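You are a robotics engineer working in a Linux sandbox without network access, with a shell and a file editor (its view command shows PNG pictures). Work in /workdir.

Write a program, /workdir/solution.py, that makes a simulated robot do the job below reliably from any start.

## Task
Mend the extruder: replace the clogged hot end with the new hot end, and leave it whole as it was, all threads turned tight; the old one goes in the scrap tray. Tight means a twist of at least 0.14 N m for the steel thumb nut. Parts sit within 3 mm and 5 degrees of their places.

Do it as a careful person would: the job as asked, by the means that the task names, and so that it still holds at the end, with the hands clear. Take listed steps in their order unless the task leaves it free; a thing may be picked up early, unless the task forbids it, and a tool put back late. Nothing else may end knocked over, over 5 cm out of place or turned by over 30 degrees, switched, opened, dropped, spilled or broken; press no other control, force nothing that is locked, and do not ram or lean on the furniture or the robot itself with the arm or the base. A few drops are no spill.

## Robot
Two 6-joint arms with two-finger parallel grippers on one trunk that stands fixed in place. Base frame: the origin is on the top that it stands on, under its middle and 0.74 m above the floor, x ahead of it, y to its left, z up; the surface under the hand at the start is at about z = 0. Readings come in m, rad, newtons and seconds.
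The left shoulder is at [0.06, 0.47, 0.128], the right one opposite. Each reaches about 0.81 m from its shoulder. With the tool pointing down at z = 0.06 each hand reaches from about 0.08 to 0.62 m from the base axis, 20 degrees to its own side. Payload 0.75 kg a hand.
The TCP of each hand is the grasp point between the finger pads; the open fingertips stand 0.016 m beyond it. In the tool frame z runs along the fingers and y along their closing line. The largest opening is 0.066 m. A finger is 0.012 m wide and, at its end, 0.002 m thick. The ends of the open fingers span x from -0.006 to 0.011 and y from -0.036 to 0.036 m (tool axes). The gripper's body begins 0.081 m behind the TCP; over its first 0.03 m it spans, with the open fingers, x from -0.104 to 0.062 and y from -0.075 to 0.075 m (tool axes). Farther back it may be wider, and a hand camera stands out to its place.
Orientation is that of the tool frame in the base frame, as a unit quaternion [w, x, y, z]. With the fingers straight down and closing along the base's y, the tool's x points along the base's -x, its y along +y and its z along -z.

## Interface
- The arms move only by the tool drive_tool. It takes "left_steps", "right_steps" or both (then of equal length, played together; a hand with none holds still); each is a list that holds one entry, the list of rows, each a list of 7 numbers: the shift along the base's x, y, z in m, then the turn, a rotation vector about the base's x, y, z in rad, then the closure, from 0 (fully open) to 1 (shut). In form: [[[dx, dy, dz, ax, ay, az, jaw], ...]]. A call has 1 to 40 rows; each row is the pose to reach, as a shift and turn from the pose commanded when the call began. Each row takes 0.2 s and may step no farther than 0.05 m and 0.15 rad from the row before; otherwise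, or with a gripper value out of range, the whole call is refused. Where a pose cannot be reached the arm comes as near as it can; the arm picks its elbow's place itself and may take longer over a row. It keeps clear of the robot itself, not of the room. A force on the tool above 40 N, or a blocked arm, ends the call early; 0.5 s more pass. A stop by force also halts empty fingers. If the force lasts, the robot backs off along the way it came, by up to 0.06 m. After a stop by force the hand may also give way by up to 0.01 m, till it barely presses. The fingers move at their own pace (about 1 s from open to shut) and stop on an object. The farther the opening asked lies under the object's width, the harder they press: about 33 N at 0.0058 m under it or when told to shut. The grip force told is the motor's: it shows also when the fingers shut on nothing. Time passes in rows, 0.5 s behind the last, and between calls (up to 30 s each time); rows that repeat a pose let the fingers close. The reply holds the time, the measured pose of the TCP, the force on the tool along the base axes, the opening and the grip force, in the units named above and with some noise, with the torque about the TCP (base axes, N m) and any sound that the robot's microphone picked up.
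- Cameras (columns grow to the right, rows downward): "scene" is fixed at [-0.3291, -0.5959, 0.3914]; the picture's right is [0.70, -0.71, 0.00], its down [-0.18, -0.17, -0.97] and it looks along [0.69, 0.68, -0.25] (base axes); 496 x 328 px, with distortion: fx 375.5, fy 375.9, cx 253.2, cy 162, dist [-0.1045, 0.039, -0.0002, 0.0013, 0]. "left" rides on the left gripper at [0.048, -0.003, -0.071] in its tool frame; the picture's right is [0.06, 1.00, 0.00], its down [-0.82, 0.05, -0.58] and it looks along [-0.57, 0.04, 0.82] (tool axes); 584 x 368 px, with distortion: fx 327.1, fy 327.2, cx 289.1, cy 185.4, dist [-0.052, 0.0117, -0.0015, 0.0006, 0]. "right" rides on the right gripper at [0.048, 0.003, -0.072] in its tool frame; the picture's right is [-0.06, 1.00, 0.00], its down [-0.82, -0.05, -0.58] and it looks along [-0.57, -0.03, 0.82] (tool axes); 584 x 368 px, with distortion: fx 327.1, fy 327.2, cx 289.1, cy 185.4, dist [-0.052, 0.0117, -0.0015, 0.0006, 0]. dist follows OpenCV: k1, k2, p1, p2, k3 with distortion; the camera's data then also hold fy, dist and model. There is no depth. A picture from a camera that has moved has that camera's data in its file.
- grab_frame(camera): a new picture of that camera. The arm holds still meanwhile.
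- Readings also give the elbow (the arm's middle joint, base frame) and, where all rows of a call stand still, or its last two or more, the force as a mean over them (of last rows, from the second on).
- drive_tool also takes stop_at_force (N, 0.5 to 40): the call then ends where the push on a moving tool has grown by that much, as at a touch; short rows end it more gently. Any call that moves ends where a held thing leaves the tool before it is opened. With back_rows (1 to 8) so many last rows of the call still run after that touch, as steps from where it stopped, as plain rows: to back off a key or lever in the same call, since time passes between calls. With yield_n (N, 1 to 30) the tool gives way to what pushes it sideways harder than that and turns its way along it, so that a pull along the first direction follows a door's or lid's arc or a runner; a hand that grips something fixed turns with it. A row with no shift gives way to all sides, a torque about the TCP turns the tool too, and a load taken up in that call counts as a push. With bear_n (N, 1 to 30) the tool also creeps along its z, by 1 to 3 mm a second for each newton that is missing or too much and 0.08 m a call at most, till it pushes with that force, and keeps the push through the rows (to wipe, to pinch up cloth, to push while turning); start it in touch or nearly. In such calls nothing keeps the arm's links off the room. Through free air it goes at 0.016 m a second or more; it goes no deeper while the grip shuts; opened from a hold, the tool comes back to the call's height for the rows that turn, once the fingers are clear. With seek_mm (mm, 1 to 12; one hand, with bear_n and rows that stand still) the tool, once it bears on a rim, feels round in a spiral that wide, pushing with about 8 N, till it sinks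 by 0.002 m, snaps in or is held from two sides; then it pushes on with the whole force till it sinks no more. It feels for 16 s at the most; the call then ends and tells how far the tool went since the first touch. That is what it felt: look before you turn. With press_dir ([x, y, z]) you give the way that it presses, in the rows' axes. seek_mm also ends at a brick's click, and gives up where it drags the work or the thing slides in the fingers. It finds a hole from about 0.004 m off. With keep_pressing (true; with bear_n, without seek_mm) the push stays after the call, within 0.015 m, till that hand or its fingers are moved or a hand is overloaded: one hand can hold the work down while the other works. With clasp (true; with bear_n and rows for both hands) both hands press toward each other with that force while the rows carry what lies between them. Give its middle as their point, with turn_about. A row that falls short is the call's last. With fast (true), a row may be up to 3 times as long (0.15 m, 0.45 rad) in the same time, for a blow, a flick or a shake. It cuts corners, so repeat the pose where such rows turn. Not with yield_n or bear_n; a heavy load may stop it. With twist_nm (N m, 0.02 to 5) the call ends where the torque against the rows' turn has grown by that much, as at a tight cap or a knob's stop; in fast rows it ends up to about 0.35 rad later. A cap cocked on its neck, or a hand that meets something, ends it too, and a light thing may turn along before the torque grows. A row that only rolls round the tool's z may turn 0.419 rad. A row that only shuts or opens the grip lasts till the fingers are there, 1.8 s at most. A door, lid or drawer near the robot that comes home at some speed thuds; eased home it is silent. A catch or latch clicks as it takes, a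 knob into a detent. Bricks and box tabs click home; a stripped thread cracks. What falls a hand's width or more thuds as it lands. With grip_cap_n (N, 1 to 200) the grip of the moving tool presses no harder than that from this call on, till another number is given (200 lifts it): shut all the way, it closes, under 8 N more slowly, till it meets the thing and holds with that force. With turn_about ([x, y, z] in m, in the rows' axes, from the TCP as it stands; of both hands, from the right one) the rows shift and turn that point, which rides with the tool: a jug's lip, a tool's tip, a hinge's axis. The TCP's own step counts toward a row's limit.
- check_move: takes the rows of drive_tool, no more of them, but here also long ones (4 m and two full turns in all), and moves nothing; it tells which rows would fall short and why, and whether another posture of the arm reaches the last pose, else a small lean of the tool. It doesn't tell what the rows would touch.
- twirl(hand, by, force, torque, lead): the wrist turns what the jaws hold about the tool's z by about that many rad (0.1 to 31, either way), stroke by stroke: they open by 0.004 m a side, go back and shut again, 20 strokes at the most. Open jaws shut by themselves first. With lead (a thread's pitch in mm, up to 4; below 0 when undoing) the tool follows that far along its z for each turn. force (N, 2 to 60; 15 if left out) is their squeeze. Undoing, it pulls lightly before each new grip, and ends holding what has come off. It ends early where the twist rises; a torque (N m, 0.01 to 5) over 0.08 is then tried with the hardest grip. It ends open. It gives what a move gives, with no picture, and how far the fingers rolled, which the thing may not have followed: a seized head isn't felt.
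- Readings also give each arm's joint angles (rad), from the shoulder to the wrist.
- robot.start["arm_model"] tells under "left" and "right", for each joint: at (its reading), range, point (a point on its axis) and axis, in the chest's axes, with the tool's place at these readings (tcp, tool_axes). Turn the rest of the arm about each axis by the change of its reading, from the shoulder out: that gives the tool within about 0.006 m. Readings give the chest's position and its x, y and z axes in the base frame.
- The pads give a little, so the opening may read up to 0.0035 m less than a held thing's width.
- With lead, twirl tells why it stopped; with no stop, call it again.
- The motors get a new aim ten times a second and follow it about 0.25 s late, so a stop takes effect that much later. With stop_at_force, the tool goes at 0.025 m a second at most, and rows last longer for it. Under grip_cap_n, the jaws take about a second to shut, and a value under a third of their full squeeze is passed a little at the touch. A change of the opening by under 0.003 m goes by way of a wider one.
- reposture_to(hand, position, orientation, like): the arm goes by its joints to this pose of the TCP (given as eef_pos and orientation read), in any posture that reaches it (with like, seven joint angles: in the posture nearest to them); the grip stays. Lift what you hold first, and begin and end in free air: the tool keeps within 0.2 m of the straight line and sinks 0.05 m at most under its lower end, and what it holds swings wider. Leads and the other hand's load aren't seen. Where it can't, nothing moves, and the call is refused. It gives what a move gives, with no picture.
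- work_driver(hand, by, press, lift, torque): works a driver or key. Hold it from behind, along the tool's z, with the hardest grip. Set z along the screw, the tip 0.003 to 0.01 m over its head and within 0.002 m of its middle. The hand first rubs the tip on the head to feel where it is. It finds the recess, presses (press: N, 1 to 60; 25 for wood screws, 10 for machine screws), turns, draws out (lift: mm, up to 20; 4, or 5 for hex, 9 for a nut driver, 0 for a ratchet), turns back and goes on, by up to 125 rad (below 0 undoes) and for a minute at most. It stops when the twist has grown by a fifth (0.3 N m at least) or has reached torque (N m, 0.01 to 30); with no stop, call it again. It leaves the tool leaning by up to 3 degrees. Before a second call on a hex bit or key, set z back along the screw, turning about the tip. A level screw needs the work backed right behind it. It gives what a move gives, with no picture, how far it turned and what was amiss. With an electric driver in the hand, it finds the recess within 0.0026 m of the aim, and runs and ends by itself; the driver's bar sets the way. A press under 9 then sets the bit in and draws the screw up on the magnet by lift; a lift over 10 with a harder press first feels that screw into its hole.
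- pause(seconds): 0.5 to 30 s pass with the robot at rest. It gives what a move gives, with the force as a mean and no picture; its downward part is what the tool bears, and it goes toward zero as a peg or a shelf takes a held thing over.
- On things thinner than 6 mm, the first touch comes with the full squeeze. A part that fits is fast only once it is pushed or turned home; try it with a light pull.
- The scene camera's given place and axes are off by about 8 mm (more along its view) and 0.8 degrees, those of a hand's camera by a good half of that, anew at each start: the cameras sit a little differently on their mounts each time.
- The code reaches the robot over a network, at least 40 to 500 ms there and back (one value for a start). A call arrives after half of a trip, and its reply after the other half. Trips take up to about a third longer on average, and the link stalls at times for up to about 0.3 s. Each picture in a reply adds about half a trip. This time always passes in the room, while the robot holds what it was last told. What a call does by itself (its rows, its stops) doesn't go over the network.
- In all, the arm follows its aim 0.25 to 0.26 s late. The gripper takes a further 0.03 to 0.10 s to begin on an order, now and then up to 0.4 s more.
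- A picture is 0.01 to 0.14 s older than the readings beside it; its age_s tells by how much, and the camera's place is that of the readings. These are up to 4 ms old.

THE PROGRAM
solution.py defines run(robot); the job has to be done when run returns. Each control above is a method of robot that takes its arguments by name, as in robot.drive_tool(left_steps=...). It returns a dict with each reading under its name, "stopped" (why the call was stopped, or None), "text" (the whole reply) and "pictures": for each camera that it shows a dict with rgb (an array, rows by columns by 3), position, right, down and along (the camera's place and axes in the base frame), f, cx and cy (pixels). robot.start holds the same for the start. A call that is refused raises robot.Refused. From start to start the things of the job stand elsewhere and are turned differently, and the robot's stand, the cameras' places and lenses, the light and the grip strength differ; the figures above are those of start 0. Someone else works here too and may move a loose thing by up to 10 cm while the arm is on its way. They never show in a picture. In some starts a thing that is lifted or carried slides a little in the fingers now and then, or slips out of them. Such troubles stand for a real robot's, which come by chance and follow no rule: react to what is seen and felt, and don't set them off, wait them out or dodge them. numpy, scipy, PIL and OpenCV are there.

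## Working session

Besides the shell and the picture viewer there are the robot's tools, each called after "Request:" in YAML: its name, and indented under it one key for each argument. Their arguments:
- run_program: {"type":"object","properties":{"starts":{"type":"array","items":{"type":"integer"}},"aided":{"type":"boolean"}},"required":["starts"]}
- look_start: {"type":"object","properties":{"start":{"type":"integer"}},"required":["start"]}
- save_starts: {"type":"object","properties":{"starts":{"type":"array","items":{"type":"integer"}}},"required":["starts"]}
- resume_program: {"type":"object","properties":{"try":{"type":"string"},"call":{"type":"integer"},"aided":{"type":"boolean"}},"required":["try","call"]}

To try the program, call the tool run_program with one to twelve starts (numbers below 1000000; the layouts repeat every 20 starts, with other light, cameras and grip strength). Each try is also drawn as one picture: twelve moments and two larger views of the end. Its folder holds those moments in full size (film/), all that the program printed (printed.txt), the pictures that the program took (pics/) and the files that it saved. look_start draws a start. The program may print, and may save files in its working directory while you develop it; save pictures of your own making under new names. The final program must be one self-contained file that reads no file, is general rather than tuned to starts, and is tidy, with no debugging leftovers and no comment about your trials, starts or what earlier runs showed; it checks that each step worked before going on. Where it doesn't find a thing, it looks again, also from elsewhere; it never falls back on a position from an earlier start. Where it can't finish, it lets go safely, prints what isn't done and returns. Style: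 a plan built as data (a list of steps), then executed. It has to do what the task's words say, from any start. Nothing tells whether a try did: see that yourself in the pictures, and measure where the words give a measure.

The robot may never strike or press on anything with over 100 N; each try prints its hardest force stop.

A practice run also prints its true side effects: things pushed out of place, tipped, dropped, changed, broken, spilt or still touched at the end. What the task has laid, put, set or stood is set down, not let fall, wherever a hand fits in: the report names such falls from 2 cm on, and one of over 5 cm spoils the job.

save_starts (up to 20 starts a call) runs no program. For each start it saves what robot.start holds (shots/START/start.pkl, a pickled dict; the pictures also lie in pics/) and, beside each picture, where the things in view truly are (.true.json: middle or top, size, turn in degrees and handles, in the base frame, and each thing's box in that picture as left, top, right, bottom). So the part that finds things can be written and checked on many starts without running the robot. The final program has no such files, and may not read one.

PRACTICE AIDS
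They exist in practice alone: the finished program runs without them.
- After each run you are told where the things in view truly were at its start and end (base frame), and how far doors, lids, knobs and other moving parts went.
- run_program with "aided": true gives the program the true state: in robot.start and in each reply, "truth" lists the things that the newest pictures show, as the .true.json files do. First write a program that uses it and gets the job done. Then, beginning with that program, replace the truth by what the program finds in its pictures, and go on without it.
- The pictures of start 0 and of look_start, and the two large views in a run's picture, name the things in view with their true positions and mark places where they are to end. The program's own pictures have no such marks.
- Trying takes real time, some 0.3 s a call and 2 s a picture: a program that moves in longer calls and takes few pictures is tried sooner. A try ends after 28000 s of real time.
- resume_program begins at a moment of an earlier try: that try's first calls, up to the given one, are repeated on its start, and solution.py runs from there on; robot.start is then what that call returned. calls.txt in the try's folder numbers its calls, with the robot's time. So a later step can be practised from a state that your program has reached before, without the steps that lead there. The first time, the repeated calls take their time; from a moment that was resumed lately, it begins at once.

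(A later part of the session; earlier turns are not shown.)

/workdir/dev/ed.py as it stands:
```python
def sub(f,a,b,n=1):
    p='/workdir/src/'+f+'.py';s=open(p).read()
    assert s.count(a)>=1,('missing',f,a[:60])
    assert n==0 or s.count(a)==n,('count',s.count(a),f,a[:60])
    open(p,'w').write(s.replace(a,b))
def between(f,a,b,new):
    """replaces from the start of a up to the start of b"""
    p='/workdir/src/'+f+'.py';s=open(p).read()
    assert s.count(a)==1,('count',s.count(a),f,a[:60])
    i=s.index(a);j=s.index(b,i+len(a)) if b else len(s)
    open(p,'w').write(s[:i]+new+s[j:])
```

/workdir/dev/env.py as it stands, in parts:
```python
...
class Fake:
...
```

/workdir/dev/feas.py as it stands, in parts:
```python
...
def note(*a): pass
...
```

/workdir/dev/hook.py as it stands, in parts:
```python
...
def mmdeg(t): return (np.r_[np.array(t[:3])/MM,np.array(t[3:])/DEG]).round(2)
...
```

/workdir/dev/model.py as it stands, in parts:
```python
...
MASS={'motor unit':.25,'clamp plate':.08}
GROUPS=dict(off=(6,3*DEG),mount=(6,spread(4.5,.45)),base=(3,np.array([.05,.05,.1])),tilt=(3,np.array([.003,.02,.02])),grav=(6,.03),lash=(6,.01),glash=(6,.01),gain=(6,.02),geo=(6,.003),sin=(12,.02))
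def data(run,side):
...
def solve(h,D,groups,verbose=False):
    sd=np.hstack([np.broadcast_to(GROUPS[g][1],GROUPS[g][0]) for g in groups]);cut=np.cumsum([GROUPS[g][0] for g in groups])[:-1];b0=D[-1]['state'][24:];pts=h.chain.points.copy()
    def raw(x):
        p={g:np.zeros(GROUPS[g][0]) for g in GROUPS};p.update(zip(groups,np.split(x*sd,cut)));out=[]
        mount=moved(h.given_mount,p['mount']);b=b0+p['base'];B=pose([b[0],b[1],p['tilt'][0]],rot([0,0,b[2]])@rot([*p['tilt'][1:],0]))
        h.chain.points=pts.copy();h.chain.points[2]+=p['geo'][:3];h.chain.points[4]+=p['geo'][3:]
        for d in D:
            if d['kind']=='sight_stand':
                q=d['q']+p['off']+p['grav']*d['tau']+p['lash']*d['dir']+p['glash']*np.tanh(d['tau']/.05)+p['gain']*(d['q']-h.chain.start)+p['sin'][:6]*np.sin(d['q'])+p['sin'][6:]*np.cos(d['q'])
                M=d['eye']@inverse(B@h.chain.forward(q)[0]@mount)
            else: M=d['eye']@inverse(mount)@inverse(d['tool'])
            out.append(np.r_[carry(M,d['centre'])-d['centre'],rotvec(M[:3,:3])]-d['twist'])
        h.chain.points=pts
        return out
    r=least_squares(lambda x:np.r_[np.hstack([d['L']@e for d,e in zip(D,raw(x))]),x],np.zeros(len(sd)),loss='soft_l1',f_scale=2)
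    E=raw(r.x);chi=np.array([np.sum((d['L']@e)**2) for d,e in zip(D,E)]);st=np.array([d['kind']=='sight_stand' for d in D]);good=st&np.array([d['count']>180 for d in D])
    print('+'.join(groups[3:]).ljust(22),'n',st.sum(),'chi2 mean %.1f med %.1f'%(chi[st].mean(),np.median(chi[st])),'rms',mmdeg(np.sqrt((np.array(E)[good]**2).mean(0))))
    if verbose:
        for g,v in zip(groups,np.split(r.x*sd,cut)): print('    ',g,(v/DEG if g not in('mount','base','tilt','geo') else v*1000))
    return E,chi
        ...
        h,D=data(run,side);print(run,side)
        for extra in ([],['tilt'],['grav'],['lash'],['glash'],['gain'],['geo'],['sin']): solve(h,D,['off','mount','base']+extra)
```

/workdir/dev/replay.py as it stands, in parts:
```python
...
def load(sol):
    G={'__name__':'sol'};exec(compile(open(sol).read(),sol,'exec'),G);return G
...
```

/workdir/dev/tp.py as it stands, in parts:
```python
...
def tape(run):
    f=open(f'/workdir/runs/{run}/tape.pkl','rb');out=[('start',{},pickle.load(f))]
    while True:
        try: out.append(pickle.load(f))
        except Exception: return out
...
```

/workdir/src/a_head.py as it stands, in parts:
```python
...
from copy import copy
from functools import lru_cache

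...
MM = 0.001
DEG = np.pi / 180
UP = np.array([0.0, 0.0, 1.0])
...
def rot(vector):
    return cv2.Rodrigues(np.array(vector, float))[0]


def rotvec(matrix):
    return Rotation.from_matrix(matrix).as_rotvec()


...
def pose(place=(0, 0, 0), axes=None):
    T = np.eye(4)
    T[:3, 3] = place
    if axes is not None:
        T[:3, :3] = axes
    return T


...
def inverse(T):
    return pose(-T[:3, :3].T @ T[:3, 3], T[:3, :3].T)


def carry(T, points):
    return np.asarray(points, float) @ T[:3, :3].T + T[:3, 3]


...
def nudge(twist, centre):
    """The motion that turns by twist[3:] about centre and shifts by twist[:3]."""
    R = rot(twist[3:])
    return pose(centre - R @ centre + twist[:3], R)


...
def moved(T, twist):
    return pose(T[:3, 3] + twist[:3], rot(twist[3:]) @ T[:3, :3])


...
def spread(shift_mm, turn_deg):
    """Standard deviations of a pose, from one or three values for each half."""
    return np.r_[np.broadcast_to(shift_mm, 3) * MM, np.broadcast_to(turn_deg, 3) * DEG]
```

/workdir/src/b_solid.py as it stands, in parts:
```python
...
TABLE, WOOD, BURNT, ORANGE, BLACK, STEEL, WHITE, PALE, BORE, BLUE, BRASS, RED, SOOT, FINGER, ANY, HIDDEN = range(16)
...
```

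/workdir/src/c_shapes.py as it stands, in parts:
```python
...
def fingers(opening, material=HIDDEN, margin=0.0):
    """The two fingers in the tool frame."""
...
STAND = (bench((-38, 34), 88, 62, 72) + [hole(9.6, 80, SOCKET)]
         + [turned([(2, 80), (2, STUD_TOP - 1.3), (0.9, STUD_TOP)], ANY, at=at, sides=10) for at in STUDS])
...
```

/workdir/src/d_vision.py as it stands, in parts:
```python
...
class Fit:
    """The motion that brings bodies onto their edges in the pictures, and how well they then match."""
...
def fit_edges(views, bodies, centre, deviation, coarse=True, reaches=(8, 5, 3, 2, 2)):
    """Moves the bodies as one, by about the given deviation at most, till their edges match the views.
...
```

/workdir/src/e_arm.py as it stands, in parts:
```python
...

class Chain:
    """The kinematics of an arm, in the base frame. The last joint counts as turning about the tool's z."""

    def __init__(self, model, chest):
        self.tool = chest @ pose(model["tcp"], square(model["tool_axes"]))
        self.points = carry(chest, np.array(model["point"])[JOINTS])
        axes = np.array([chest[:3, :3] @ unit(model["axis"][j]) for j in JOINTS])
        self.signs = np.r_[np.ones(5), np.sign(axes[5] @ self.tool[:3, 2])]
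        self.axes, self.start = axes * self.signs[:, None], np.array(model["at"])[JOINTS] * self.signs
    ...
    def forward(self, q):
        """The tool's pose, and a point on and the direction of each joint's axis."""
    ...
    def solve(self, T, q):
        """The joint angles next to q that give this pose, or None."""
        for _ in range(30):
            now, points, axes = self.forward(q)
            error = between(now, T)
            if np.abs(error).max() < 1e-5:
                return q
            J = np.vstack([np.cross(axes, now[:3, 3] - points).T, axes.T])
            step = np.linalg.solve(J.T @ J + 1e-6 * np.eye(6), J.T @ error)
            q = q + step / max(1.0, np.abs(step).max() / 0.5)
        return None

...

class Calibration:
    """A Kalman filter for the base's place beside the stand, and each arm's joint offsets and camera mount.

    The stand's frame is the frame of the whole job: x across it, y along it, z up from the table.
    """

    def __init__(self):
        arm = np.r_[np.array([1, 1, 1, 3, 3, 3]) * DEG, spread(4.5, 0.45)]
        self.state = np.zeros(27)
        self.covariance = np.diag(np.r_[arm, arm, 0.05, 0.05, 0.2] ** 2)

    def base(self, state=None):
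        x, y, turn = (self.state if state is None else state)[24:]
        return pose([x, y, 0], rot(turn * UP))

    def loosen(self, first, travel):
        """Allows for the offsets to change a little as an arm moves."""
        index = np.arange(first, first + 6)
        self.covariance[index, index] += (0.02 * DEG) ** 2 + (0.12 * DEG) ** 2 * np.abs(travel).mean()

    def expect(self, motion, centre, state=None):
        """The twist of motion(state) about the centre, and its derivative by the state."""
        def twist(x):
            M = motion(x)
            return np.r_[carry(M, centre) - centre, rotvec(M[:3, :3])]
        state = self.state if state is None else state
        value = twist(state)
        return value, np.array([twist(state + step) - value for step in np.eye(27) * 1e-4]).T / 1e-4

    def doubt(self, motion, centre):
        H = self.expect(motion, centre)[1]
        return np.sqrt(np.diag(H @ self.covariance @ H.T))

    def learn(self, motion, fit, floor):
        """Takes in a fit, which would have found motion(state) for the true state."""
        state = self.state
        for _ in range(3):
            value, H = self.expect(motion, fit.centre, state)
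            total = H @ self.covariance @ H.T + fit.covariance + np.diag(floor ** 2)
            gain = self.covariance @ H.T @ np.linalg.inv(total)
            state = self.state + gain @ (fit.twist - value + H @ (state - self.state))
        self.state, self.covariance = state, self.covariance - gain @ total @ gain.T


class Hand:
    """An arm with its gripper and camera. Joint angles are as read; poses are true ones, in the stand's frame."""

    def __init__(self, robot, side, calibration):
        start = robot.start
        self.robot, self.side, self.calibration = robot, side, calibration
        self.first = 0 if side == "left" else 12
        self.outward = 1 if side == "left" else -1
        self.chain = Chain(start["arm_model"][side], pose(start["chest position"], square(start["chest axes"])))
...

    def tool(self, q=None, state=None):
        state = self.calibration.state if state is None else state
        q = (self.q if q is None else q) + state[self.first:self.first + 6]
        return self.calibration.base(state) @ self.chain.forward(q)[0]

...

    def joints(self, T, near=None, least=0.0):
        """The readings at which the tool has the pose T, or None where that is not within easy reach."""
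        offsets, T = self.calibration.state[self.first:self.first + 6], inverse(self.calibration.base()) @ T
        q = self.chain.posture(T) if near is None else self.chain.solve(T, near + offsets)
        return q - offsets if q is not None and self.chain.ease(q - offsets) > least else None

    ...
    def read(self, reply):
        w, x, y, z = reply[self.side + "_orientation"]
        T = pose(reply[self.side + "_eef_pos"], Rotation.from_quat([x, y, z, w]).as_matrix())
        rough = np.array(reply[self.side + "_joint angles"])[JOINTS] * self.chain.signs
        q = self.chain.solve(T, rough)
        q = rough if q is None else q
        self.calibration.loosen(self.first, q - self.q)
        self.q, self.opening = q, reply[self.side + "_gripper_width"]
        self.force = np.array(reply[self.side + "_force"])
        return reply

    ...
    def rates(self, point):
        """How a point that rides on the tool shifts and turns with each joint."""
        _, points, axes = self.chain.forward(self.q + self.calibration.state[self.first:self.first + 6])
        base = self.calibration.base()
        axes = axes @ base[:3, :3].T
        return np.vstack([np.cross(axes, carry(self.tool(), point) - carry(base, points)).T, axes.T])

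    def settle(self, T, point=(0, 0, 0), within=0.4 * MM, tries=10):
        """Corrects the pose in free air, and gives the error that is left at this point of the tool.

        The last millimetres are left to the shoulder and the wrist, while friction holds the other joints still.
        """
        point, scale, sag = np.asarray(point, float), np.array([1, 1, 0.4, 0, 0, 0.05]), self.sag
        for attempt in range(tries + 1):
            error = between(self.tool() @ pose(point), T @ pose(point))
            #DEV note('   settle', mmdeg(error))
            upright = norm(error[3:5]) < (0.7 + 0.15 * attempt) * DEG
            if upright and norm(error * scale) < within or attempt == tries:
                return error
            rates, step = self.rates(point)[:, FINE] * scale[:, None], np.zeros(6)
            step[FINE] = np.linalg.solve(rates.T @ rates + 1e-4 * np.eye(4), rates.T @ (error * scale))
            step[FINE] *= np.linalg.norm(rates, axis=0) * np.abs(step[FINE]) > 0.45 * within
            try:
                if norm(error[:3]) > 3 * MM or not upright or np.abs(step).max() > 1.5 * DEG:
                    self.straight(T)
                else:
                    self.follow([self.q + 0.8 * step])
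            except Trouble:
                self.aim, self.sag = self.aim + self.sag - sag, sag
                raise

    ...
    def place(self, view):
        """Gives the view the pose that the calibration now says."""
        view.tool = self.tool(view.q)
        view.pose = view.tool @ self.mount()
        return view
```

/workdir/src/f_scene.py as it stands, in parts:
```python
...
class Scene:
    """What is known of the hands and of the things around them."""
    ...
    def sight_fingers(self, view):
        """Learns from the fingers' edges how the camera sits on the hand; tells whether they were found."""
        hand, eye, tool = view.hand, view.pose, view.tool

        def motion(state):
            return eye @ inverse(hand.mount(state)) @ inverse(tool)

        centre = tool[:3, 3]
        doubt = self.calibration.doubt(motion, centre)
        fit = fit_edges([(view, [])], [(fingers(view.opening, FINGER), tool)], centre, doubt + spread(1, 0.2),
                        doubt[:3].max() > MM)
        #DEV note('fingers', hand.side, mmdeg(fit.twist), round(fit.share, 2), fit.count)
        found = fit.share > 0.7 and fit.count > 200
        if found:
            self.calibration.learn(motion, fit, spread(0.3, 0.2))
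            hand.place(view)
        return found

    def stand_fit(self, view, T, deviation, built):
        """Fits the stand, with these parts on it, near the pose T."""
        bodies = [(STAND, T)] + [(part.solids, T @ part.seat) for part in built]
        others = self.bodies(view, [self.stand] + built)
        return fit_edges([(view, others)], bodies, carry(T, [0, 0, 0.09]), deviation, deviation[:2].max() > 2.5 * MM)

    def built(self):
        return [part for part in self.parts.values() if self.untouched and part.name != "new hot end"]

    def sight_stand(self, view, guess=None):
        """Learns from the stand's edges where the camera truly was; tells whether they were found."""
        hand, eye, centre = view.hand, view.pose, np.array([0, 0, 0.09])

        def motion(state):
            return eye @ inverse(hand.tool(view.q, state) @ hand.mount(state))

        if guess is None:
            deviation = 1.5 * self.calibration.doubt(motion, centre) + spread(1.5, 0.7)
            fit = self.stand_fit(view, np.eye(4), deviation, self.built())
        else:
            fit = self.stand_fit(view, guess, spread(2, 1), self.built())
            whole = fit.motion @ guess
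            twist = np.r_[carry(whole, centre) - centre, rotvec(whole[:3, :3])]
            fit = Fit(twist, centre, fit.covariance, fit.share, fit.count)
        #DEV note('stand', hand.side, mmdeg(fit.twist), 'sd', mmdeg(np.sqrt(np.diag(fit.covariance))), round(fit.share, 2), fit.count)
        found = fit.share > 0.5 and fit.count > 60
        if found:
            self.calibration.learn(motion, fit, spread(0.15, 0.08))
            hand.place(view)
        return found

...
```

```bash
cd /workdir
python - <<'EOF'
import sys;sys.path.insert(0,'dev')
from ed import *
between('e_arm','class Calibration:','class Hand:','''class Calibration:
    """Each arm's joint offsets and camera mount, and the base's place beside the stand, as all sightings have them.

    The stand's frame is the frame of the whole job: x across it, y along it, z up from the table.
    A sighting compares a camera's pose, as a picture shows it, with camera(centre), which gives
    that pose as the state has it and how it shifts and turns about the centre with each part of the state.
    """

    def __init__(self):
        arm = np.r_[np.array([1.5, 1.5, 1.5, 3, 3, 3]) * DEG, spread(4.5, 0.45)]
        self.prior = np.diag(np.r_[arm, arm, 3.0, 3.0, 3.0] ** -2)
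        self.state, self.covariance, self.sightings = np.zeros(27), np.linalg.inv(self.prior), []

    def base(self):
        return pose([*self.state[24:26], 0], rot(self.state[26] * UP))

    def doubt(self, camera, centre):
        rates = camera(centre)[1]
        return np.sqrt(np.diag(rates @ self.covariance @ rates.T))

    def learn(self, camera, shown, fit, floor):
        self.sightings.append((camera, shown, fit.centre, np.linalg.inv(fit.covariance + np.diag(floor ** 2))))
        for _ in range(12):
            information, pull = self.prior.copy(), -self.prior @ self.state
            for camera, shown, centre, weight in self.sightings:
                expected, rates = camera(centre)
                motion = shown @ inverse(expected)
                error = np.r_[carry(motion, centre) - centre, rotvec(motion[:3, :3])]
                trust = rates.T @ weight / np.sqrt(1 + error @ weight @ error / 8)
                information, pull = information + trust @ rates, pull + trust @ error
            self.covariance = np.linalg.inv(information)
            self.state = self.state + self.covariance @ pull
            if pull @ self.covariance @ pull < 0.05:
                break


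def screws(axes, points, centre):
    """How the centre shifts and turns, in columns, with a turn about each of these lines."""
    return np.vstack([np.cross(axes, centre - points).T, axes.T])


''')
between('e_arm','    def tool(self, q=None','    def joints(self','''    def axes(self, q):
        """The tool's pose, and a point on and the direction of each joint's axis."""
        base = self.calibration.base()
        tool, points, axes = self.chain.forward(q + self.calibration.state[self.first:self.first + 6])
        return base @ tool, carry(base, points), axes @ base[:3, :3].T

    def tool(self, q=None):
        return self.axes(self.q if q is None else q)[0]

    def skeleton(self, q):
        """Where the shoulder, the elbow and the wrist are."""
        return self.axes(q)[1][[1, 2, 4]]

    def mount(self):
        return moved(self.given_mount, self.calibration.state[self.first + 6:self.first + 12])

    def camera_on_tool(self, tool, centre):
        """The camera, in the sense of Calibration, on a tool of known pose."""
        eye, rates = tool @ self.mount(), np.zeros((6, 27))
        rates[:3, self.first + 6:self.first + 9] = tool[:3, :3]
        rates[:, self.first + 9:self.first + 12] = screws(tool[:3, :3].T, eye[:3, 3], centre)
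        return eye, rates

    def camera_on_arm(self, q, centre):
        """The camera, in the sense of Calibration, at these joint angles."""
        tool, points, axes = self.axes(q)
        eye, rates = self.camera_on_tool(tool, centre)
        rates[:, self.first:self.first + 6] = screws(axes, points, centre)
        rates[:, 24:] = np.c_[np.eye(6, 2), screws(UP[None], self.calibration.base()[:3, 3], centre)]
        return eye, rates

''')
sub('e_arm','''        q = rough if q is None else q
        self.calibration.loosen(self.first, q - self.q)
        self.q, self.opening = q, reply''','''        self.q, self.opening = rough if q is None else q, reply''')
between('e_arm','        _, points, axes = self.chain.forward(self.q + self.cal','    def settle','''        tool, points, axes = self.axes(self.q)
        return screws(axes, points, carry(tool, point))

''')
sub('e_arm','J = np.vstack([np.cross(axes, now[:3, 3] - points).T, axes.T])','J = screws(axes, points, now[:3, 3])')
s=open('src/e_arm.py').read()
i=s.index('def screws(');j=s.index('class Hand:');blk=s[i:j];s=s[:i]+s[j:];s=s.replace('class Chain:',blk+'class Chain:');open('src/e_arm.py','w').write(s)
sub('a_head','from functools import lru_cache','from functools import lru_cache, partial')
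between('f_scene','''        hand, eye, tool = view.hand, view.pose, view.tool
''','''        #DEV note('fingers\'''','''        camera, centre = partial(view.hand.camera_on_tool, view.tool), view.tool[:3, 3]
        doubt = self.calibration.doubt(camera, centre)
        fit = fit_edges([(view, [])], [(fingers(view.opening, FINGER), view.tool)], centre, doubt + spread(1, 0.2),
                        doubt[:3].max() > MM)
''')
sub('f_scene',"note('fingers', hand.side","note('fingers', view.hand.side")
sub('f_scene','''            self.calibration.learn(motion, fit, spread(0.3, 0.2))
            hand.place(view)
''','''            self.calibration.learn(camera, inverse(fit.motion) @ view.pose, fit, spread(0.3, 0.2))
            view.hand.place(view)
''')
between('f_scene','    def sight_stand(','    def spot_extruder','''    def sight_stand(self, view, guess=None):
        """Learns from the stand's edges where the camera truly was; tells whether they were found."""
        camera = partial(view.hand.camera_on_arm, view.q)
        if guess is None:
            guess, deviation = np.eye(4), 2 * self.calibration.doubt(camera, STAND_MIDDLE) + spread(1.5, 0.7)
        else:
            deviation = spread(2, 1)
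        view.pose, view.tool = inverse(guess) @ view.pose, inverse(guess) @ view.tool
        fit = self.stand_fit(view, np.eye(4), deviation)
        #DEV note('stand', view.hand.side, mmdeg(fit.twist), 'sd', mmdeg(np.sqrt(np.diag(fit.covariance))), round(fit.share, 2), fit.count)
        found = fit.share > 0.55 and fit.count > 70
        if found:
            self.calibration.learn(camera, inverse(fit.motion) @ view.pose, fit, spread(0.15, 0.08))
        view.hand.place(view)
        return found

''')
between('f_scene','    def stand_fit(','    def built','''    def stand_fit(self, view, T, deviation):
        """Fits the stand near the pose T, together with the parts on it as long as none has been touched."""
        bodies = [(STAND, T)] + [(part.solids, T @ part.seat) for part in self.built()]
        others = self.bodies(view, [self.stand] + self.built())
        return fit_edges([(view, others)], bodies, carry(T, STAND_MIDDLE), deviation, deviation[:2].max() > 2.5 * MM)

''')
sub('f_scene','[4, 4, 6]), self.built())','[4, 4, 6]))')
sub('f_scene','TURNS = [','STAND_MIDDLE = 90 * MM * UP\nTURNS = [')
sub('h_looking','np.array([0, 0, 0.09])','STAND_MIDDLE')
sub('h_looking','''            T = view.hand.tool(view.q) @ inverse(view.tool) @ T
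            scene.sight_stand(view.hand.place(view), T)
''','''            scene.sight_stand(view, T)
''')
EOF
cat > dev/seq.py <<'EOF'
exec(open('/workdir/dev/env.py').read())
for run in sys.argv[1:]:
    T=tape(run);sc=Scene(Fake(T[0][2]));D=pickle.load(open(f'/workdir/runs/{run}/sights.pkl','rb'));C=sc.calibration
    C.state[24:]=[d for d in D if d['kind']=='sight_stand'][0]['state'][24:];t=time.time()
    for d in D:
        h=sc.hands[d['side']=='left'];fit=Fit(d['twist'],d['centre'],d['cov']);shown=inverse(fit.motion)@d['eye'];st=d['kind']=='sight_stand'
        cam=partial(h.camera_on_arm,d['q']) if st else partial(h.camera_on_tool,d['tool'])
        M=cam(d['centre'])[0]@inverse(shown)
        if st and d['n']>60 and d['count']>90 and np.sqrt(np.diag(d['cov'])[:3]).max()<.0008: print(d['n'],d['side'][0],'was',mmdeg(d['twist'])[:3],'now',mmdeg(np.r_[carry(M,d['centre'])-d['centre'],rotvec(M[:3,:3])]),'doubt',mmdeg(C.doubt(cam,d['centre']))[:3])
        C.learn(cam,shown,fit,spread(.15,.08) if st else spread(.3,.2))
    print(run,time.time()-t,C.state[24:],(C.state[:6]/DEG),C.state[12:18]/DEG)
EOF
OMP_NUM_THREADS=1 python dev/seq.py 018_start4 018_start12 | grep -v "^[89][0-9][0-9]"
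```

```text
81 r was [ 0.53 -0.29  0.29] now [ 0.71 -0.09  0.18 -0.09 -0.13 -0.01] doubt [0.16 0.13 0.11]
152 l was [-3.16 -1.78  0.24] now [-1.72 -0.59  0.04  0.15 -0.41 -0.03] doubt [0.19 0.15 0.11]
212 l was [ 1.61 -0.99 -0.18] now [-0.42 -0.61 -0.26  0.31  0.04  0.12] doubt [0.12 0.14 0.1 ]
246 l was [2.22 0.7  0.8 ] now [ 0.43 -0.15  0.47  0.19  0.39 -0.03] doubt [0.09 0.09 0.1 ]
279 l was [-1.4  -0.86  0.14] now [-1.38 -0.49  0.17  0.03 -0.61  0.25] doubt [0.28 0.23 0.21]
447 l was [3.35 0.66 2.11] now [ 0.12 -0.18 -0.02  0.18 -0.18 -0.05] doubt [0.1  0.16 0.16]
451 l was [-0.43  0.15  0.13] now [-0.05 -0.14 -0.07  0.19 -0.18 -0.01] doubt [0.08 0.12 0.14]
455 l was [-0.32  0.11 -0.12] now [-0.09 -0.18 -0.4   0.17 -0.16 -0.05] doubt [0.07 0.1  0.12]
539 l was [-0.53 -0.18  0.2 ] now [-0.8  -0.19 -0.13 -0.04 -0.43  0.22] doubt [0.14 0.12 0.11]
1089 r was [-0.3   0.57 -0.15] now [-0.    0.17  0.05 -0.17 -0.21 -0.01] doubt [0.1  0.1  0.09]
018_start4 2.865661382675171 [-0.25 -0.01  0.  ] [-0.08 -0.09  0.1   0.57  0.78 -0.96] [ 0.51 -0.08  0.12 -1.87  1.29 -1.99]
77 l was [-1.21 -2.68 -0.  ] now [-0.88 -1.14  0.54  0.39 -0.46 -0.  ] doubt [0.19 0.17 0.16]
139 l was [-1.92 -0.4   0.02] now [-1.94 -1.22  0.27  0.12 -0.21  0.11] doubt [0.19 0.13 0.12]
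210 l was [ 2.37 -0.41 -0.09] now [-0.23 -0.83  0.08  0.35  0.17  0.15] doubt [0.12 0.12 0.11]
244 l was [2.73 1.41 0.13] now [ 1.32 -0.25  0.02  0.31  0.21 -0.06] doubt [0.09 0.09 0.11]
282 l was [-1.77 -1.89 -0.49] now [-0.64 -0.51 -0.26  0.34 -0.55  0.51] doubt [0.23 0.2  0.19]
307 l was [-0.9  -0.84  0.19] now [-0.36 -0.26 -0.14  0.29 -0.53  0.42] doubt [0.15 0.14 0.12]
350 l was [1.68 0.26 2.66] now [-0.46 -0.35 -0.11  0.02  0.13 -0.1 ] doubt [0.13 0.08 0.18]
018_start12 1.4628064632415771 [-0.26 -0.06 -0.  ] [-0.68 -0.31  0.11  1.85 -2.59  0.73] [-0.49  0.47 -0.23 -0.06 -1.71 -5.22]
```

```bash
cd /workdir && python - <<'EOF'
s=open('dev/model.py').read()
s=s.replace("sin=(12,.02))","sin=(12,.02),fing=(6,spread(3,1)))").replace("M=d['eye']@inverse(mount)@inverse(d['tool'])","M=d['eye']@inverse(mount)@nudge(p['fing'],np.zeros(3))@inverse(d['tool'])")
s=s.replace("('mount','base','tilt','geo') else v*1000))","('mount','base','tilt','geo','fing') else mmdeg(v) if len(v)==6 and g!='geo' else v*1000))")
s=s.replace("for extra in ([],['tilt'],['grav'],['lash'],['glash'],['gain'],['geo'],['sin']): solve(h,D,['off','mount','base']+extra)","solve(h,D,['off','mount','base']);solve(h,D,['off','mount','base','fing'],True)")
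open('dev/model.py','w').write(s)
EOF
OMP_NUM_THREADS=1 python dev/model.py 018_start4:left 018_start10:left 018_start12:left 018_start4:right 018_start10:right 018_start12:right | grep -v "off\|base\|mount"
```

```text
018_start4 left
                       n 42 chi2 mean 3.3 med 2.0 rms [0.18 0.17 0.17 0.12 0.18 0.07]
fing                   n 42 chi2 mean 2.1 med 1.4 rms [0.11 0.19 0.19 0.15 0.18 0.05]
     fing [ 0.83 -1.45  0.99  0.29  0.14 -0.18]
018_start10 left
                       n 25 chi2 mean 6.1 med 3.5 rms [0.36 0.18 0.17 0.12 0.25 0.03]
fing                   n 25 chi2 mean 2.2 med 1.7 rms [0.13 0.11 0.14 0.12 0.15 0.04]
     fing [ 1.64 -0.9   1.15  0.1   0.11  0.42]
018_start12 left
                       n 22 chi2 mean 7.3 med 3.3 rms [0.28 0.18 0.22 0.21 0.21 0.12]
fing                   n 22 chi2 mean 4.8 med 4.0 rms [0.19 0.14 0.19 0.13 0.26 0.07]
     fing [ 0.37 -2.23  0.62  0.15  0.08  0.18]
018_start4 right
                       n 15 chi2 mean 5.1 med 3.9 rms [0.23 0.19 0.47 0.14 0.15 0.04]
fing                   n 15 chi2 mean 4.2 med 3.6 rms [0.2  0.21 0.42 0.15 0.14 0.03]
     fing [ 0.22 -0.51 -0.1  -0.16  0.12  0.01]
018_start10 right
                       n 20 chi2 mean 2.1 med 1.7 rms [0.17 0.15 0.26 0.09 0.09 0.04]
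fing                   n 20 chi2 mean 1.7 med 1.4 rms [0.17 0.12 0.28 0.07 0.09 0.03]
     fing [-0.14  0.05  0.55 -0.14  0.12 -0.14]
018_start12 right
                       n 9 chi2 mean 4.2 med 4.2 rms [0.24 0.11 0.26 0.14 0.16 0.09]
fing                   n 9 chi2 mean 2.8 med 3.0 rms [0.17 0.12 0.19 0.11 0.14 0.08]
     fing [ 0.45 -0.62 -0.18 -0.05  0.   -0.19]
```

```bash
cd /workdir && ls && wc -l src/*.py && ls runs | tail -20
```

```text
build.py
dev
lay.py
pics
runs
shots
solution.py
src
start0
   94 src/a_head.py
   86 src/b_solid.py
   85 src/c_shapes.py
  231 src/d_vision.py
  321 src/e_arm.py
  284 src/f_scene.py
  191 src/g_way.py
  131 src/h_looking.py
  454 src/i_steps.py
 1877 total
013_start19
013_start2
013_start3
013_start5
013_start7
013_start8
013_start9
014_start0
014_start10
014_start4
015_start0
015_start10
015_start4
016_start4
017_start10
017_start12
017_start4
018_start10
018_start12
018_start4
```

```bash
cd /workdir && cat src/a_head.py src/b_solid.py src/c_shapes.py
```

```text
"""Replaces the clogged hot end of the extruder and puts the extruder together again.

The job is a list of steps (PLAN, at the end of this file).  Every part is found by fitting
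a model of its edges to the pictures of the hand cameras.  The same fits tell how the hands
truly stand, which the joint readings give only roughly.
"""
from copy import copy
from functools import lru_cache, partial

import cv2
import numpy as np
from scipy.spatial.transform import Rotation

MM = 0.001
DEG = np.pi / 180
UP = np.array([0.0, 0.0, 1.0])


# ---------------------------------------------------------------- poses (4 x 4 matrices)

def rot(vector):
    return cv2.Rodrigues(np.array(vector, float))[0]


def rotvec(matrix):
    return Rotation.from_matrix(matrix).as_rotvec()


def square(axes):
    """The rotation whose columns are nearest to these three axes."""
    u, _, vt = np.linalg.svd(np.array(axes, float).T)
    return u @ vt


def pose(place=(0, 0, 0), axes=None):
    T = np.eye(4)
    T[:3, 3] = place
    if axes is not None:
        T[:3, :3] = axes
    return T


def place_mm(x, y, z, yaw=0.0, pitch=0.0):
    """A pose from millimetres and degrees."""
    return pose(np.array([x, y, z]) * MM, rot([0, 0, yaw * DEG]) @ rot([0, pitch * DEG, 0]))


def inverse(T):
    return pose(-T[:3, :3].T @ T[:3, 3], T[:3, :3].T)


def carry(T, points):
    return np.asarray(points, float) @ T[:3, :3].T + T[:3, 3]


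def shifted(T, shift):
    return pose(T[:3, 3] + shift, T[:3, :3])


def nudge(twist, centre):
    """The motion that turns by twist[3:] about centre and shifts by twist[:3]."""
    R = rot(twist[3:])
    return pose(centre - R @ centre + twist[:3], R)


def between(A, B):
    """Shift and turn, along the base axes, that lead from pose A to pose B."""
    return np.r_[B[:3, 3] - A[:3, 3], rotvec(B[:3, :3] @ A[:3, :3].T)]


def moved(T, twist):
    return pose(T[:3, 3] + twist[:3], rot(twist[3:]) @ T[:3, :3])


def norm(vector):
    return float(np.linalg.norm(vector))


def unit(vector):
    return np.asarray(vector, float) / max(norm(vector), 1e-12)


def heading(vector):
    return float(np.arctan2(vector[1], vector[0]))


def wrap(angle):
    return (angle + np.pi) % (2 * np.pi) - np.pi


def spread(shift_mm, turn_deg):
    """Standard deviations of a pose, from one or three values for each half."""
    return np.r_[np.broadcast_to(shift_mm, 3) * MM, np.broadcast_to(turn_deg, 3) * DEG]


# ---------------------------------------------------------------- shapes (given in mm)

TABLE, WOOD, BURNT, ORANGE, BLACK, STEEL, WHITE, PALE, BORE, BLUE, BRASS, RED, SOOT, FINGER, ANY, HIDDEN = range(16)


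class Solid:
    """A convex body, lofted through rings of points."""

    def __init__(self, rings, side, ends=None):
        rings = np.asarray(rings, float) * MM
        k, n, _ = rings.shape
        self.rings, self.corners = rings, rings.reshape(-1, 3)
        index = np.arange(k * n).reshape(k, n)
        after = np.roll(index, -1, 1)
        quads = np.stack([index[:-1], after[:-1], after[1:], index[1:]], -1).reshape(-1, 4)
        q = self.corners[quads]
        caps = [np.cross(r - r.mean(0), np.roll(r, -1, 0) - r.mean(0)).sum(0) for r in rings[[0, -1]]]
        normals = np.vstack([np.cross(q[:, 2] - q[:, 0], q[:, 3] - q[:, 1]), caps])
        centres = np.vstack([q.mean(1), rings[[0, -1]].mean(1)])
        normals *= np.sign(((centres - self.corners.mean(0)) * normals).sum(1))[:, None]
        self.normals = normals / np.linalg.norm(normals, axis=1)[:, None]
        self.offsets = (self.normals * centres).sum(1)
        ends = side if ends is None else ends
        self.material = np.r_[np.resize(side, (k - 1) * n), ends, ends]
        face = index[:-1]
        stack = np.vstack([np.full(n, (k - 1) * n), face, np.full(n, (k - 1) * n + 1)])
        self.edges = np.c_[np.r_[index.ravel(), face.ravel()], np.r_[after.ravel(), index[1:].ravel()]]
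        self.edge_faces = np.c_[np.r_[stack[:-1].ravel(), face.ravel()],
                                np.r_[stack[1:].ravel(), np.roll(face, 1, 1).ravel()]]

    def entry(self, eye, rays):
        """For each ray, how far along it the body begins (inf if it misses) and the material there."""
        gap = self.offsets - self.normals @ eye
        rate = rays @ self.normals.T
        with np.errstate(divide="ignore", invalid="ignore"):
            t = gap / rate
        enter = np.where(rate < 0, t, -np.inf)
        near = enter.max(1)
        far = np.where(rate >= 0, t, np.inf).min(1)
        return np.where((near < far) & (far > 0), near, np.inf), self.material[enter.argmax(1)]

    def gap(self, points):
        """A lower bound of each point's distance from the body."""
        return (points @ self.normals.T - self.offsets).max(1)

    def skin(self, spacing):
        """Points all over the surface."""
        middles = np.broadcast_to(self.rings.mean(1, keepdims=True), self.rings.shape)
        rings, points = [middles[0], *self.rings, middles[-1]], []
        for low, high in zip(rings, rings[1:]):
            for ring in np.linspace(low, high, 2 + int(np.linalg.norm(high - low, axis=1).max() / spacing)):
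                after = np.roll(ring, -1, 0)
                points += list(np.linspace(ring, after, 2 + int(np.linalg.norm(after - ring, axis=1).max() / spacing)))
        return np.vstack(points)


def cloud(solids, spacing):
    """Points on the surfaces of the solids, about so far apart; of close neighbours the outermost is kept."""
    points = np.vstack([solid.skin(spacing) for solid in solids])
    points = points[np.argsort(-np.linalg.norm(points - points.mean(0), axis=1))]
    return points[np.unique(np.rint(points / spacing), axis=0, return_index=True)[1]]


def board(x, y, z, side, ends=None, corner=0.0, steps=4):
    """A box over three ranges; its upright edges may be rounded."""
    points = []
    for i, (sx, sy) in enumerate([(1, 1), (0, 1), (0, 0), (1, 0)]):
        centre = np.array([x[sx] - (2 * sx - 1) * corner, y[sy] - (2 * sy - 1) * corner])
        for a in np.linspace(i, i + 1, steps if corner else 1) * np.pi / 2:
            points.append(centre + corner * np.array([np.cos(a), np.sin(a)]))
    return Solid([[[*p, h] for p in points] for h in z], side, ends)


def turned(profile, side, ends=None, at=(0, 0), sides=24):
    """A turned body about an upright axis, from (radius, height) pairs."""
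    a = np.arange(sides) * 2 * np.pi / sides
    grow = 1 + (np.pi / sides) ** 2 / 3
    return Solid([np.c_[at[0] + grow * r * np.cos(a), at[1] + grow * r * np.sin(a), np.full(sides, h)]
                  for r, h in profile], side, ends)


def hole(radius, height, at=(0, 0), material=ANY):
    """The mouth of a hole, as a patch on the face that it pierces."""
    return turned([(radius, height - 0.02), (radius, height + 0.02)], material, at=at, sides=20)



def chamfered(x, half, z, cut, material):
    """A bar along x with its four long edges cut."""
    ring = [(-half, z[0] + cut), (cut - half, z[0]), (half - cut, z[0]), (half, z[0] + cut),
            (half, z[1] - cut), (half - cut, z[1]), (cut - half, z[1]), (-half, z[1] - cut)]
    return Solid([[[end, *p] for p in ring] for end in x], material)


def bench(x, foot, inner, outer):
    """A plywood bench, 80 mm high, of a foot, two walls and a top."""
    return ([board(x, (-foot, foot), (0, 4), BURNT, WOOD, 2, 2), board(x, (-outer, outer), (70, 80), BURNT, WOOD, 2, 2)]
            + [board(x, y, (4, 70), [WOOD, BURNT], WOOD) for y in ((-outer, -inner), (inner, outer))])


def hot_end(top, body, collar, heater, nozzle):
    """Its origin is under the collar; z points to the stub."""
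    return [turned([(6.4, -26.2), (9, -23.6), (9, 0)], body), turned([(14, 0), (14, 5)], collar),
            turned([(6, 5), (6, 18), (5, 19)], body, top), turned([(2, -36.6), (2, -26.2)], ANY, sides=12),
            turned([(5.2, -50.3), (7.7, -47.8), (7.7, -37.6), (6.7, -36.6)], heater),
            turned([(0.7, -59.5), (3.8, -56.2), (3.8, -50.3)], nozzle, sides=16)]


def fingers(opening, material=HIDDEN, margin=0.0):
    """The two fingers in the tool frame."""
    h, m, solids = opening / 2 / MM, margin, []
    for s in (-1, 1):
        rings = [[(front + m, s * (h + inner - m), z), (back - m, s * (h + inner - m), z),
                  (back - m, s * (h + outer + m), z), (front + m, s * (h + outer + m), z)]
                 for front, back, inner, outer, z in ((19.5, -21.4, 5.5, 26.3, -40), (8.4, -1.5, -0.07, 1.57, 15.4 + m))]
        solids += [Solid(np.array(rings) + [0.07 * s, 0.72, -0.16 * s], material),
                   board((-40, 23), sorted((s * (h + 8), s * (h + 60))), (-70, -36), HIDDEN)]
    return solids


def leaflet(ends):
    """The wedge that the leaning leaflet takes up; its foot lies along y."""
    side = [(0, 0), (LEAFLET_DEPTH, 0), (LEAFLET_DEPTH, LEAFLET_HEIGHT), (LEAFLET_DEPTH - 8, LEAFLET_HEIGHT)]
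    return [Solid([[(x, y, z) for x, z in side] for y in ends], HIDDEN)]


STUDS = [(2, -52), (2, 52)]
SOCKET = (-10, 0)
STUD_TOP = 107.5
STAND = (bench((-38, 34), 88, 62, 72) + [hole(9.6, 80, SOCKET)]
         + [turned([(2, 80), (2, STUD_TOP - 1.3), (0.9, STUD_TOP)], ANY, at=at, sides=10) for at in STUDS])
RACK = bench((-22, 22), 61, 35, 45) + [hole(9.6, 80, (0, y)) for y in (-20, 20)]
TRAY = ([board((-72, 72), (-52, 52), (0, 4), RED, corner=10)]
        + [board((-65, 65), y, (4, 35), RED) for y in ((-55, -50), (50, 55))]
        + [board(x, (-45, 45), (4, 35), RED) for x in ((-75, -70), (70, 75))]
        + [turned([(8, 4), (8, 35)], RED, at=(x, y), sides=8) for x in (-65, 65) for y in (-45, 45)])
PLATE = [board((-27, 27), (-64, 64), (0, 12), ORANGE, corner=3), hole(7, 12, (-8, 0)),
         *(hole(2.6, 12, (4, y)) for _, y in STUDS)]
KNOB = (-10, 0, 49.5)
MOTOR = [board((-24, 26), (-64, 64), (0, 6), BLACK, corner=3), board((-20, 0), (-17, 17), (6, 42), BLACK),
         *(chamfered(x, 17.5, (7, 41.7), 3, m) for x, m in (((0, 6), STEEL), ((6, 21), BLACK), ((21, 27), STEEL))),
         turned([(3.9, 42), (3.9, KNOB[2] - 1), (2.9, KNOB[2])], BLUE, at=KNOB[:2], sides=16),
         board((-27.5, -20), (-16, 16), (17.5, 34), HIDDEN)]
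NUT = [turned([(9.9, 0), (9.9, 12)], ANY, STEEL), hole(2.6, 12)]
NEW_HOT_END = hot_end(WHITE, WHITE, STEEL, ORANGE, BRASS) + [hole(1.7, 19, material=BORE)]
SHADED_HOT_END = hot_end(PALE, ANY, ANY, ORANGE, BRASS) + [hole(1.7, 19, material=BORE)]
OLD_HOT_END = hot_end(SOOT, SOOT, SOOT, SOOT, SOOT)
LEAFLET_WIDTH, LEAFLET_DEPTH, LEAFLET_HEIGHT = 420, 193, 265
TRUNK = [turned([(52, 0), (52, 55), (34, 118)], HIDDEN, sides=12),
         Solid([np.array([[-25, -22, 0], [25, -22, 0], [25, 22, 0], [-25, 22, 0]]) + [x, 0, z]
                for x, z in ((0, 100), (-190, 500))], HIDDEN)]
TABLE_TOP = [board((-900, 900), (-900, 900), (-20, 0), TABLE)]
ARM_FOOT = [turned([(115, 0), (115, 30)], HIDDEN, sides=12), turned([(75, 30), (75, 170)], HIDDEN, sides=12)]

# Colours are ranges of (brightness, red - green, blue - green), as logarithms and less the table's own.
TABLE_TINT = (4.9, -0.15, -0.18)
COLOURS = {TABLE: ((-0.8, -0.06, -0.06), (0.3, 0.05, 0.05)),
           WOOD: ((-1.0, 0.22, -0.35), (0.4, 0.42, -0.08)),
           BURNT: ((-2.5, 0.15, -0.13), (-1.1, 0.5, 0.2)),
           ORANGE: ((-1.0, 0.6, -1.2), (0.2, 1.0, -0.38)),
           BLACK: ((-2.2, 0.08, 0.05), (-0.62, 0.25, 0.25)),
           STEEL: ((-0.6, 0.08, 0.03), (0.7, 0.25, 0.2)),
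           WHITE: ((-0.1, 0.12, 0.05), (0.8, 0.26, 0.18)),
           PALE: ((-0.65, 0.09, -0.03), (0.8, 0.26, 0.2)),
           BORE: ((-2.2, -0.05, -0.05), (-0.9, 0.25, 0.2)),
           BLUE: ((-1.0, -0.7, 0.45), (0.1, -0.1, 1.0)),
           BRASS: ((-1.2, 0.25, -1.3), (0.3, 0.6, -0.4)),
           RED: ((-1.3, 0.7, -0.2), (0.1, 1.4, 0.15)),
           SOOT: ((-2.5, 0.1, -0.3), (-0.5, 0.6, 0.2)),
           FINGER: ((-2.5, 0.05, -0.05), (-0.6, 0.25, 0.2))}
```

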